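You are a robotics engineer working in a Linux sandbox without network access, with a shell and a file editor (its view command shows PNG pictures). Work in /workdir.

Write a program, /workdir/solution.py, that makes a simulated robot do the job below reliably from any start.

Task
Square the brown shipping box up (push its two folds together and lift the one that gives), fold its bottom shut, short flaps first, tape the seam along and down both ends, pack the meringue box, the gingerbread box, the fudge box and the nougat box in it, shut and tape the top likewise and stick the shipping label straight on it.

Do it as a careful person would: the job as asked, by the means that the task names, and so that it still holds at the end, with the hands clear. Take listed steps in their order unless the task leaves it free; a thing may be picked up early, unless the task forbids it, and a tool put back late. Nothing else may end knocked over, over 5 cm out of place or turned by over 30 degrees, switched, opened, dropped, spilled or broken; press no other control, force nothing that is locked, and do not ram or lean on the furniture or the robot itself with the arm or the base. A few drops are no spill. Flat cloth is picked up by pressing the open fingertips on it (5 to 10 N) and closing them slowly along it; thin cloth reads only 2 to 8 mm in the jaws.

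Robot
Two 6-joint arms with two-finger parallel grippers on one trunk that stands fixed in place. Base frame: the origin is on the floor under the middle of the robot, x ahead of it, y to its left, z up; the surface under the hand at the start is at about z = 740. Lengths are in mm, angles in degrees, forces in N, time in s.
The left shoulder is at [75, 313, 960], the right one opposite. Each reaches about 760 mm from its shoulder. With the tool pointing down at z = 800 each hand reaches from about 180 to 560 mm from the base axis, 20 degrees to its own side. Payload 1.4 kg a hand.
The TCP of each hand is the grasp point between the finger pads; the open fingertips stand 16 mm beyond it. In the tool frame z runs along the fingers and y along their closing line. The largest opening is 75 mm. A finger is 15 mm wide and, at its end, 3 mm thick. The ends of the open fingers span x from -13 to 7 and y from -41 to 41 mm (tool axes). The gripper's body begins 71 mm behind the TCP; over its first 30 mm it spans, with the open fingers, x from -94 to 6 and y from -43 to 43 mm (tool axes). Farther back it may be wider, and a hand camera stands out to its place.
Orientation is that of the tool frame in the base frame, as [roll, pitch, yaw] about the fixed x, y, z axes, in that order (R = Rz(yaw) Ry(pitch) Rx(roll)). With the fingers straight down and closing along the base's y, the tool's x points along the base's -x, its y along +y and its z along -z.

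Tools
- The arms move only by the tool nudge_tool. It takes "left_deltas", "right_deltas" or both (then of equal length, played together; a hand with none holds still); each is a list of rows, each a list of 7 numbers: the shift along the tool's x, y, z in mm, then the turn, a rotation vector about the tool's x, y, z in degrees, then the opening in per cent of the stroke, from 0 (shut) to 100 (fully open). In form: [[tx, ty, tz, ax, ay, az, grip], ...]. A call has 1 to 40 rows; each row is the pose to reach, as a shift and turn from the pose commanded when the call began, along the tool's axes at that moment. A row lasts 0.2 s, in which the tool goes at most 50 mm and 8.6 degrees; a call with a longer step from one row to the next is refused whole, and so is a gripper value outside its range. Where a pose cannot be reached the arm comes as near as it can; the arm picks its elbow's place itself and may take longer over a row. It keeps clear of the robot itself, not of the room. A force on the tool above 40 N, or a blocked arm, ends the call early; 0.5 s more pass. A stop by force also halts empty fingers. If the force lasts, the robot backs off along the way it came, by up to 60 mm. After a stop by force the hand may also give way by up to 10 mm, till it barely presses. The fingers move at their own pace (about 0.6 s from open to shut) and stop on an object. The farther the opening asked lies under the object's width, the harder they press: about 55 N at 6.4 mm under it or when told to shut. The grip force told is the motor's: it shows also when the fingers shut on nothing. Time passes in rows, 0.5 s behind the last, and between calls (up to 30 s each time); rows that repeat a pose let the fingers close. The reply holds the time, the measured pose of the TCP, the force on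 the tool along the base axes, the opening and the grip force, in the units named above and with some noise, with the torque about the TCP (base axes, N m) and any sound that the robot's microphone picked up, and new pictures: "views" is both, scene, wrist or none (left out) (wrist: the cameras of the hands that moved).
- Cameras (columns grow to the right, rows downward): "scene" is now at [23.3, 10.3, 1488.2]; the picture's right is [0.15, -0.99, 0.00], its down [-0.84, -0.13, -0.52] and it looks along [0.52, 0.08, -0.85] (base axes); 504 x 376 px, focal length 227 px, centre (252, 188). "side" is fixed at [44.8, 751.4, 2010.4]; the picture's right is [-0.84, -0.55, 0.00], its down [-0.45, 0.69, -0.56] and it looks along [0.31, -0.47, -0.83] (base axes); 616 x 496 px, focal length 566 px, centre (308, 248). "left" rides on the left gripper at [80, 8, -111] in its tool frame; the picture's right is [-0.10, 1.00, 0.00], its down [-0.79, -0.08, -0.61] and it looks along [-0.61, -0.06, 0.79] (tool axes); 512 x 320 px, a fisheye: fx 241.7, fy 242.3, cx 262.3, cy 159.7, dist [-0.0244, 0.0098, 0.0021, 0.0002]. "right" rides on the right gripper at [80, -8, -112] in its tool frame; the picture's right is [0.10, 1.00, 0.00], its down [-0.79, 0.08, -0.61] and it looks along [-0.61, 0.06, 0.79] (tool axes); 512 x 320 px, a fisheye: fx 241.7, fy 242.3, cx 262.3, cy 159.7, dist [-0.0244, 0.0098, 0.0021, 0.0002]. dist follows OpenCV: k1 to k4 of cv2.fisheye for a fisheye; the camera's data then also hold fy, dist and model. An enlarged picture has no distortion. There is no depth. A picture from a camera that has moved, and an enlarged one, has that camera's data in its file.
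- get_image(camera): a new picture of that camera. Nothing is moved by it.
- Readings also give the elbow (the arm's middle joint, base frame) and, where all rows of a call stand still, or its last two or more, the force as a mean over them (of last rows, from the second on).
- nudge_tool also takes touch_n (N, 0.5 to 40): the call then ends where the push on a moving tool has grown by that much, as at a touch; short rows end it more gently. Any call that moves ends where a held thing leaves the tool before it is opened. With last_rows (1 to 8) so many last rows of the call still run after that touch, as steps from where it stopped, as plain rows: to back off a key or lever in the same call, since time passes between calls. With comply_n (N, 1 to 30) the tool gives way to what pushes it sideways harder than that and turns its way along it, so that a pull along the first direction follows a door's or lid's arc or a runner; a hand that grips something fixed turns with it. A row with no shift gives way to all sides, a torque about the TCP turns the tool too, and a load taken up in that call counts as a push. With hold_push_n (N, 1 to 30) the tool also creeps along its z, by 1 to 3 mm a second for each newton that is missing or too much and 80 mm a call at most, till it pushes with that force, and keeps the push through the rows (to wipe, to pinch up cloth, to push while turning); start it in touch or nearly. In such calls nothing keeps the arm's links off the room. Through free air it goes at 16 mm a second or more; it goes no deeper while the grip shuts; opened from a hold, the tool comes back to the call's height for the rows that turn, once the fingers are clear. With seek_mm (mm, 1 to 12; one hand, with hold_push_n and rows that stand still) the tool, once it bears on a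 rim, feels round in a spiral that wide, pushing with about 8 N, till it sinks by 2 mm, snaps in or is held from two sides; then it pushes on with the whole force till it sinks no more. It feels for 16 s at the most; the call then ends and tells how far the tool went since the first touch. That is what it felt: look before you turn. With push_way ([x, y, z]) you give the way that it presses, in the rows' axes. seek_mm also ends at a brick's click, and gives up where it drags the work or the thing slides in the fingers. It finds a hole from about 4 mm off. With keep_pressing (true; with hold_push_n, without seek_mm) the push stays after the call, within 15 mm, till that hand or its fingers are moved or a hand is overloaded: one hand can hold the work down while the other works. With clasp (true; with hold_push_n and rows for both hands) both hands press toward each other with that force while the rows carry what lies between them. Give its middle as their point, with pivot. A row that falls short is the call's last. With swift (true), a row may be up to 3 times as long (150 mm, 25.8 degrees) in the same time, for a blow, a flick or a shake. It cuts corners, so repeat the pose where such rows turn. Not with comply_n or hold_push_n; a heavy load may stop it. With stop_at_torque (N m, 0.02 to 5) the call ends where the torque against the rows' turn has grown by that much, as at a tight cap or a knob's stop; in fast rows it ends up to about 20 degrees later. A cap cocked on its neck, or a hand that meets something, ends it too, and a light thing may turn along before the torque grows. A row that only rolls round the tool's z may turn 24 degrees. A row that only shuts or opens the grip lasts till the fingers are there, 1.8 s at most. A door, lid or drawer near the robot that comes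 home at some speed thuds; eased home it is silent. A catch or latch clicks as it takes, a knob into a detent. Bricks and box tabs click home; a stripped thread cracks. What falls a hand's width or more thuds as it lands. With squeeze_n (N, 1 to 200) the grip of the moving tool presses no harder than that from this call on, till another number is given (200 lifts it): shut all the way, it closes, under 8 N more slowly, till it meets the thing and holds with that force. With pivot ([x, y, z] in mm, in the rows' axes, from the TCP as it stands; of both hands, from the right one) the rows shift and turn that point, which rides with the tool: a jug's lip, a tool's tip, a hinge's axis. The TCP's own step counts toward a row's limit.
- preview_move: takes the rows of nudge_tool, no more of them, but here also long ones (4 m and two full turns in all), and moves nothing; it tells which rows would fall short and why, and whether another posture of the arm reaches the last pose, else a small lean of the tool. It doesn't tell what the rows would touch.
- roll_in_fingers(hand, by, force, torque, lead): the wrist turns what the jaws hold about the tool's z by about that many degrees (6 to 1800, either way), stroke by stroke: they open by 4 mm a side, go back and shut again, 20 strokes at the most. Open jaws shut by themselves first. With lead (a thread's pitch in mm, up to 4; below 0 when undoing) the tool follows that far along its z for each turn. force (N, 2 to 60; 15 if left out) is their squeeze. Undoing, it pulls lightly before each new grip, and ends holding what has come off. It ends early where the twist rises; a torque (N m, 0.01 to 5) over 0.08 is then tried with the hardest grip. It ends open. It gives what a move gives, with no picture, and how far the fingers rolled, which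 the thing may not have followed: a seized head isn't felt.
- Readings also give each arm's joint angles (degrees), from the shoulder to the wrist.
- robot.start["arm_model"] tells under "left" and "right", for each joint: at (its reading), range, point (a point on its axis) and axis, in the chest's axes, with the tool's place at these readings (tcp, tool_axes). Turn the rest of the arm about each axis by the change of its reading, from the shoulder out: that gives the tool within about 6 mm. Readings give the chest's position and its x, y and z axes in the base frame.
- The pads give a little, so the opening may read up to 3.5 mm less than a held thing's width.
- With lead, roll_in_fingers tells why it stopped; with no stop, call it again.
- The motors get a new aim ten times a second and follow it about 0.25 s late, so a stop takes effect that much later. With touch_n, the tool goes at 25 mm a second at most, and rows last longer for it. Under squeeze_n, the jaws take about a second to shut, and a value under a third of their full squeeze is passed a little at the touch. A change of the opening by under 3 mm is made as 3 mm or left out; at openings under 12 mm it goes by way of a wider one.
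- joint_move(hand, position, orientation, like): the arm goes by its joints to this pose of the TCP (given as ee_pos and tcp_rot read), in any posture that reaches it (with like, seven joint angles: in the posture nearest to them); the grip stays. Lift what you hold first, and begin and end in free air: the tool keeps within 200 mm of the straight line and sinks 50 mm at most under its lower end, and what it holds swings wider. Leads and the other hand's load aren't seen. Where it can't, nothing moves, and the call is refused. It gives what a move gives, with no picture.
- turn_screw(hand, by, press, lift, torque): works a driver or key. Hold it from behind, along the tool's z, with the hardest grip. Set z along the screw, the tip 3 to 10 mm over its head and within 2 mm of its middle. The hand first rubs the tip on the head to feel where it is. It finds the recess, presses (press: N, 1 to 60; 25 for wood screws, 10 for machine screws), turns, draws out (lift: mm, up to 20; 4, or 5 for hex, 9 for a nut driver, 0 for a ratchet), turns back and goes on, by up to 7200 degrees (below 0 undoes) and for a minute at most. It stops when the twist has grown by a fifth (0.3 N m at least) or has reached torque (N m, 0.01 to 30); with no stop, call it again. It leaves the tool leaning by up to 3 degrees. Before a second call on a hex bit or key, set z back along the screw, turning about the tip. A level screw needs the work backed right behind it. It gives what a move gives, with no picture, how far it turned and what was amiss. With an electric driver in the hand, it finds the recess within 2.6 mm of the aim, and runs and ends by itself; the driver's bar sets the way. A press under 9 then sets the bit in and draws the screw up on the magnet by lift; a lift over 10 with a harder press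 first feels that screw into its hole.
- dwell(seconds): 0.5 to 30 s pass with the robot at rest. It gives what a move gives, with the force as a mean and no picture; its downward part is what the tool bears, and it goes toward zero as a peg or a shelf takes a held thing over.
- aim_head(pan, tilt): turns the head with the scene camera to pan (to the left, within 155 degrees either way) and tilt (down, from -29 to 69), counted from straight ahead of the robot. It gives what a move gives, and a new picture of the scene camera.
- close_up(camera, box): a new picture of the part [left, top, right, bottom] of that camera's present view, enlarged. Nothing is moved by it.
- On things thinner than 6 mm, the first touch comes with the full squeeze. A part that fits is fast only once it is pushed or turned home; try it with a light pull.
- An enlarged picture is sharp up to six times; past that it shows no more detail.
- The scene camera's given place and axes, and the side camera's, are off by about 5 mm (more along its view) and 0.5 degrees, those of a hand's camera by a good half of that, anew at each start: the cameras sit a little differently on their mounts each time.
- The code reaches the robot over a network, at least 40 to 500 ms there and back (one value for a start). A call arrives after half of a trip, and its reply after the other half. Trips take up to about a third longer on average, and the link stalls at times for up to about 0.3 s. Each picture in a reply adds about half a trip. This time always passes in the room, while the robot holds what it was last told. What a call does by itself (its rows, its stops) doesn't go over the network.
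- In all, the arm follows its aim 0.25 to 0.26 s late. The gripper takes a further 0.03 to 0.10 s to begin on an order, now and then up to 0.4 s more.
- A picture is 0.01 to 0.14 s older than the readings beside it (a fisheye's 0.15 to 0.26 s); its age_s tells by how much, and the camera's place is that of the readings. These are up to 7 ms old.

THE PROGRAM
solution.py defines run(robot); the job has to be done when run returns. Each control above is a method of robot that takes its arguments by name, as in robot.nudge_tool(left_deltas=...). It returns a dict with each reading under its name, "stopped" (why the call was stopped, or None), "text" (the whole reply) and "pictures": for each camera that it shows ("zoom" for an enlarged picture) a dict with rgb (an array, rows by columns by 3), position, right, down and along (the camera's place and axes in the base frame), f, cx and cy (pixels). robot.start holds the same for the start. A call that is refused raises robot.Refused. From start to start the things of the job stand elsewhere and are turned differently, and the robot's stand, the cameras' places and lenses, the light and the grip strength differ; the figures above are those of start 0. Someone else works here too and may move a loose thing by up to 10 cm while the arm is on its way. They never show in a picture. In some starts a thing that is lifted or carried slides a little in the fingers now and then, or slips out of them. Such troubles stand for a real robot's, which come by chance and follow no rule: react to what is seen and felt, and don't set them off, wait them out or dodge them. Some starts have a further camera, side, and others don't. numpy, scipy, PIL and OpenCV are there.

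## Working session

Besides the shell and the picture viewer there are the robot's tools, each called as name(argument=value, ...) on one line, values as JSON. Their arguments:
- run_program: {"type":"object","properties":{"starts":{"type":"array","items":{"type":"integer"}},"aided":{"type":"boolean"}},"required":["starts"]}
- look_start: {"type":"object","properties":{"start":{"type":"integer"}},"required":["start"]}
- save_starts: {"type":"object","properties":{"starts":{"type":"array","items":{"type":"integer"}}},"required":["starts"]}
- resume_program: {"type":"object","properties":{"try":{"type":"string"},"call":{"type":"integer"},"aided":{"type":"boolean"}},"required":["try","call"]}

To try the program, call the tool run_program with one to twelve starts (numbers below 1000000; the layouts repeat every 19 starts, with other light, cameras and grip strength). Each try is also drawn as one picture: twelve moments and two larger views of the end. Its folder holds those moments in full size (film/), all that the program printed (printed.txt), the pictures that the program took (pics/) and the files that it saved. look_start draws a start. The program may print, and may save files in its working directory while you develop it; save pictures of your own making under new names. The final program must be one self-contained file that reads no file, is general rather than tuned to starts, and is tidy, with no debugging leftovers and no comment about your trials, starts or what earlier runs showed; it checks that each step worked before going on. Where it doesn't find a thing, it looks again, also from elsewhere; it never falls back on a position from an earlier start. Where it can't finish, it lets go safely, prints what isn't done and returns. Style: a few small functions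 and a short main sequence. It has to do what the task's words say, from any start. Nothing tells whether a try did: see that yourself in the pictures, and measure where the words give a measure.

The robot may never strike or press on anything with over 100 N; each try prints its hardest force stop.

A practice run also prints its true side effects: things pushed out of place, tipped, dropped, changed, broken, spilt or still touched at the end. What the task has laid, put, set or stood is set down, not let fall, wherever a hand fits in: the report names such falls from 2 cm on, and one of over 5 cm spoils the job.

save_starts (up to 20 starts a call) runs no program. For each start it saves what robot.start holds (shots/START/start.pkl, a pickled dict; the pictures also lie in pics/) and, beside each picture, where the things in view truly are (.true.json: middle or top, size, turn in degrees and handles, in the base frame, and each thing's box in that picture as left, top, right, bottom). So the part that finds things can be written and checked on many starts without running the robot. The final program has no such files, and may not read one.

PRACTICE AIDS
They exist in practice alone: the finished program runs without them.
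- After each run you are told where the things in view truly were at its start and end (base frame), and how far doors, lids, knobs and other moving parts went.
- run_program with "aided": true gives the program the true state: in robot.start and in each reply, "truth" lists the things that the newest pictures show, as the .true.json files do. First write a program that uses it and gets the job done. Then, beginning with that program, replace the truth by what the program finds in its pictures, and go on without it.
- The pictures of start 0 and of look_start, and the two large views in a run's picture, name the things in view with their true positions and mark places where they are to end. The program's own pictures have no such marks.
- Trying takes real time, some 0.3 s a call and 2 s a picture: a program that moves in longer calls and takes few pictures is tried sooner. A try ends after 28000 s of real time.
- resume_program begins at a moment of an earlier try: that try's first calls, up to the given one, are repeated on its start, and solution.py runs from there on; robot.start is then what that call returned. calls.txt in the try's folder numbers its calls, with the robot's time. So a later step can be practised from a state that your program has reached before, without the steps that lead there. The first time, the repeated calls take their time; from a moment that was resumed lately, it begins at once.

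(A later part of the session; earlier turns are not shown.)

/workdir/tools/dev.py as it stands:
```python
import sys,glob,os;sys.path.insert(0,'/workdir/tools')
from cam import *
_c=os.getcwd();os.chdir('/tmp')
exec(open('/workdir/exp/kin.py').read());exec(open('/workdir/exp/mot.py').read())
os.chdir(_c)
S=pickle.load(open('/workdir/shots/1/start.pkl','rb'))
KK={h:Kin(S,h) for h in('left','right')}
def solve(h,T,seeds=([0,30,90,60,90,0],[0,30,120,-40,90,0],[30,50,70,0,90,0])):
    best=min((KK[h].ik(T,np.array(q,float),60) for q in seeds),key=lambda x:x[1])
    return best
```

```bash
cd /workdir; ls; wc -l src/*; cat mk.sh
```

```text
__pycache__
cache
d.sh
exp
l.sh
m.sh
mk.sh
pics
runs
shots
solution.py
src
src_0
src_098
start0
tools
view
   94 src/a_geom.py
  118 src/b_vision.py
  574 src/c_robot.py
  125 src/d_a_things.py
  158 src/d_b_box.py
  201 src/e_square.py
   90 src/f_clasp.py
  180 src/g_flaps.py
  103 src/h_gun.py
  167 src/i_tape.py
   93 src/j_pack.py
  100 src/k_label.py
   57 src/m_main.py
 2060 total
#!/bin/bash
# [MIN=minutes] mk.sh ['python lines'] : dev build
cd /workdir; cat src/[a-y]_*.py exp/dev.py > solution.py; echo "DEADLINE=$(( $(date +%s) + 60*${MIN:-600} ))" >> solution.py; echo "$1" >> solution.py; python3 -m py_compile solution.py
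```

```bash
cd /workdir; cat src/a_geom.py src/b_vision.py
```

```text
"""Square up, tape, pack, close and label a shipping box with two soft arms."""
from collections import namedtuple

import cv2
import numpy as np
from scipy.optimize import least_squares
from scipy.spatial.transform import Rotation

TABLE = 740.0
HANDS = ("left", "right")
X, Y, Z = np.eye(3)
CORNERS = np.array([(x, y, z) for x in (-1, 1) for y in (-1, 1) for z in (-1, 1)])


# ---------------------------------------------------------------- geometry

def unit(v):
    return np.asarray(v, float) / np.linalg.norm(v, axis=-1, keepdims=True)


def frame(origin=(0, 0, 0), axes=np.eye(3)):
    T = np.eye(4)
    T[:3, :3], T[:3, 3] = axes, origin
    return T


def shift(x=0.0, y=0.0, z=0.0):
    return frame((x, y, z))


def turn(axis, degrees, about=(0, 0, 0)):
    R = cv2.Rodrigues(np.radians(np.asarray(axis, float) * degrees))[0]
    return frame(about - R @ about, R)


def aim(origin, z, x):
    """The frame with this z axis and its x axis as near to x as can be."""
    z = unit(z)
    x = unit(x - z * (z @ x))
    return frame(origin, np.c_[x, np.cross(z, x), z])


def at(T, points):
    return np.asarray(points, float) @ T[:3, :3].T + T[:3, 3]


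def inv(T):
    return np.linalg.inv(T)


def rotvec(R):
    return Rotation.from_matrix(R[:3, :3]).as_rotvec(degrees=True)


def apart(A, B):
    """Distance and angle between two frames."""
    return np.linalg.norm(A[:3, 3] - B[:3, 3]), np.linalg.norm(rotvec(inv(A) @ B))


def between(A, B, t):
    T = A @ turn(rotvec(inv(A) @ B), t)
    T[:3, 3] = A[:3, 3] + (B[:3, 3] - A[:3, 3]) * t
    return T


def heading(v):
    return np.degrees(np.arctan2(v[1], v[0]))


def level(degrees):
    return turn(Z, degrees)[:3, 0]


def wrap(degrees, period=360):
    return (degrees + period / 2) % period - period / 2


def sin(degrees):
    return np.sin(np.radians(degrees))


def cos(degrees):
    return np.cos(np.radians(degrees))


def block(T, low, high):
    """A cuboid as (frame at its middle, half sizes), from its corners in the frame T."""
    low, high = np.array(low, float), np.array(high, float)
    return T @ frame((low + high) / 2), np.abs(high - low) / 2


def placed(T, blocks):
    return [(T @ B, half) for B, half in blocks]


# ---------------------------------------------------------------- pictures

def project(picture, points):
    d = (points - picture["position"]) @ np.array([picture[k] for k in ("right", "down", "along")]).T
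    return picture["f"] * d[..., :2] / d[..., 2:] + (picture["cx"], picture["cy"])


def moved(T, picture):
    """The picture with its camera's place and axes carried along by T."""
    axes = {k: T[:3, :3] @ picture[k] for k in ("right", "down", "along")}
    return {**picture, **axes, "position": at(T, picture["position"])}


def tints(picture, grid):
    """The logarithms of red/green, blue/green and brightness at a grid of points; NaN outside the picture."""
    light = np.log(picture["rgb"] + np.float32(8))
    tint = np.dstack([light[..., 0] - light[..., 1], light[..., 2] - light[..., 1], light.mean(2)])
    return cv2.remap(tint, project(picture, grid).astype(np.float32), None, cv2.INTER_LINEAR, borderValue=[np.nan] * 3)


def scale(picture, point):
    """Pixels to the millimetre at a point."""
    return picture["f"] / ((point - picture["position"]) @ picture["along"])


def hidden(picture, points, blocks):
    """Which points lie behind one of the blocks."""
    covered = np.zeros(len(points), bool)
    for T, half in blocks:
        start = at(inv(T), points)
        way = unit(at(inv(T), picture["position"]) - start) + 1e-9
        ends = np.array([(-half - start) / way, (half - start) / way])
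        covered |= ends.max(0).min(1) > np.maximum(ends.min(0).max(1), 0) + 0.3
    return covered


def block_edges(blocks, shortest=10):
    lines = []
    for T, half in blocks:
        for i in np.flatnonzero(2 * half > shortest):
            for signs in ((1, 1), (1, -1), (-1, 1), (-1, -1)):
                lines.append(at(T, [np.insert(signs, i, end) * half for end in (-1, 1)]))
    return lines


def outline(corners):
    return list(zip(corners, np.roll(corners, 1, 0)))


def dotted(lines, spacing=9):
    """Points along lines, and the lines' directions there."""
    points, ways = [], []
    for a, b in lines:
        n = max(1, int(np.linalg.norm(b - a) / spacing))
        points += [a + (b - a) * (i + 0.5) / n for i in range(n)]
        ways += [unit(b - a)] * n
    return np.array(points), np.array(ways)


class Edges:
    """How strongly a picture shows an edge, for each pixel and each of 12 directions."""

    def __init__(self, picture):
        self.picture, self.widened = picture, {}
        light = np.log(cv2.GaussianBlur(picture["rgb"].astype(np.float32), (0, 0), 0.8) + 12)
        warmth = 2.5 * cv2.GaussianBlur(light[..., 0] - light[..., 2], (0, 0), 0.8)
        down, right = np.gradient(np.dstack([light.mean(2), warmth]), axis=(0, 1))
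        self.maps = []
        for angle in np.arange(12) * 15:
            across, along = down * cos(angle) - right * sin(angle), down * sin(angle) + right * cos(angle)
            step = np.maximum(np.abs(across) - np.abs(along), 0).max(2) ** 2
            self.maps.append((step / (step + 0.04 ** 2)).astype(np.float32))

    def read(self, points, ways, slack):
        """Edge strength at points with these directions, if each may be off by slack pixels."""
        if slack not in self.widened:
            square = np.ones((2 * slack + 1,) * 2)
            self.widened[slack] = np.pad([cv2.GaussianBlur(cv2.dilate(m, square), (0, 0), 0.5 + slack / 2)
                                          for m in self.maps], ((0, 0), (1, 1), (1, 1)))
        maps, pixels = self.widened[slack], project(self.picture, points)
        d = project(self.picture, points + ways) - pixels
        direction = np.rint(np.arctan2(d[..., 1], d[..., 0]) * 12 / np.pi).astype(int) % 12
        u, v = (np.clip(pixels[..., i] + 1.5, 0, maps.shape[2 - i] - 1).astype(int) for i in (0, 1))
        return maps[direction, v, u]


def shown(edges, lines, blocks, slack=2):
    """How well these lines show (0 to 1), as far as the blocks don't hide them."""
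    points, ways = dotted(lines, 4)
    seen = ~hidden(edges.picture, points, blocks)
    return edges.read(points, ways, int(slack * scale(edges.picture, points[0])))[seen].sum() / (seen.sum() + 5)


def locate(edges, lines, guess, spread, blocks=(), others=()):
    """The pose near guess at which a model's lines lie best on a picture's edges, and how well (0 to 1).

    spread bounds the shifts along and turns about the model's axes; blocks are the model's own solids
    and others those of the room that may hide it.
    """
    points, ways = dotted(lines)
    seen = ~hidden(edges.picture, at(guess, points), placed(guess, blocks) + list(others))
    if seen.sum() < 10:
        return guess, 0.0
    points, ways = points[seen], ways[seen]
    lever = np.r_[1, 1, 1, np.full(3, np.radians(np.linalg.norm(points, axis=1).mean()))]
    random, best, reach = np.random.default_rng(0), np.zeros((1, 6)), np.array(spread, float)
    first = int(np.clip(8 * np.prod(1 + reach * lever / 5), 1500, 16000))
    for step, count in ((5, first), (3, min(first, 3000)), (1.5, 1500), (0.7, 800), (0.3, 600)):
        tries = best[random.integers(len(best), size=count)] + random.uniform(-1, 1, (count, 6)) * reach
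        R = guess[:3, :3] @ Rotation.from_rotvec(tries[:, 3:], degrees=True).as_matrix()
        some = slice(None, None, 1 + len(points) * count // 2000000)
        fit = edges.read(points[some] @ R.transpose(0, 2, 1) + at(guess, tries[:, None, :3]),
                         ways[some] @ R.transpose(0, 2, 1), int(step * scale(edges.picture, guess[:3, 3]))).mean(1)
        best, reach = tries[np.argsort(-fit)[:count // 100]], np.minimum(reach, 1.5 * step / lever)
    found = best.mean(0)
    return guess @ frame(found[:3]) @ turn(found[3:], 1), fit.max()
```

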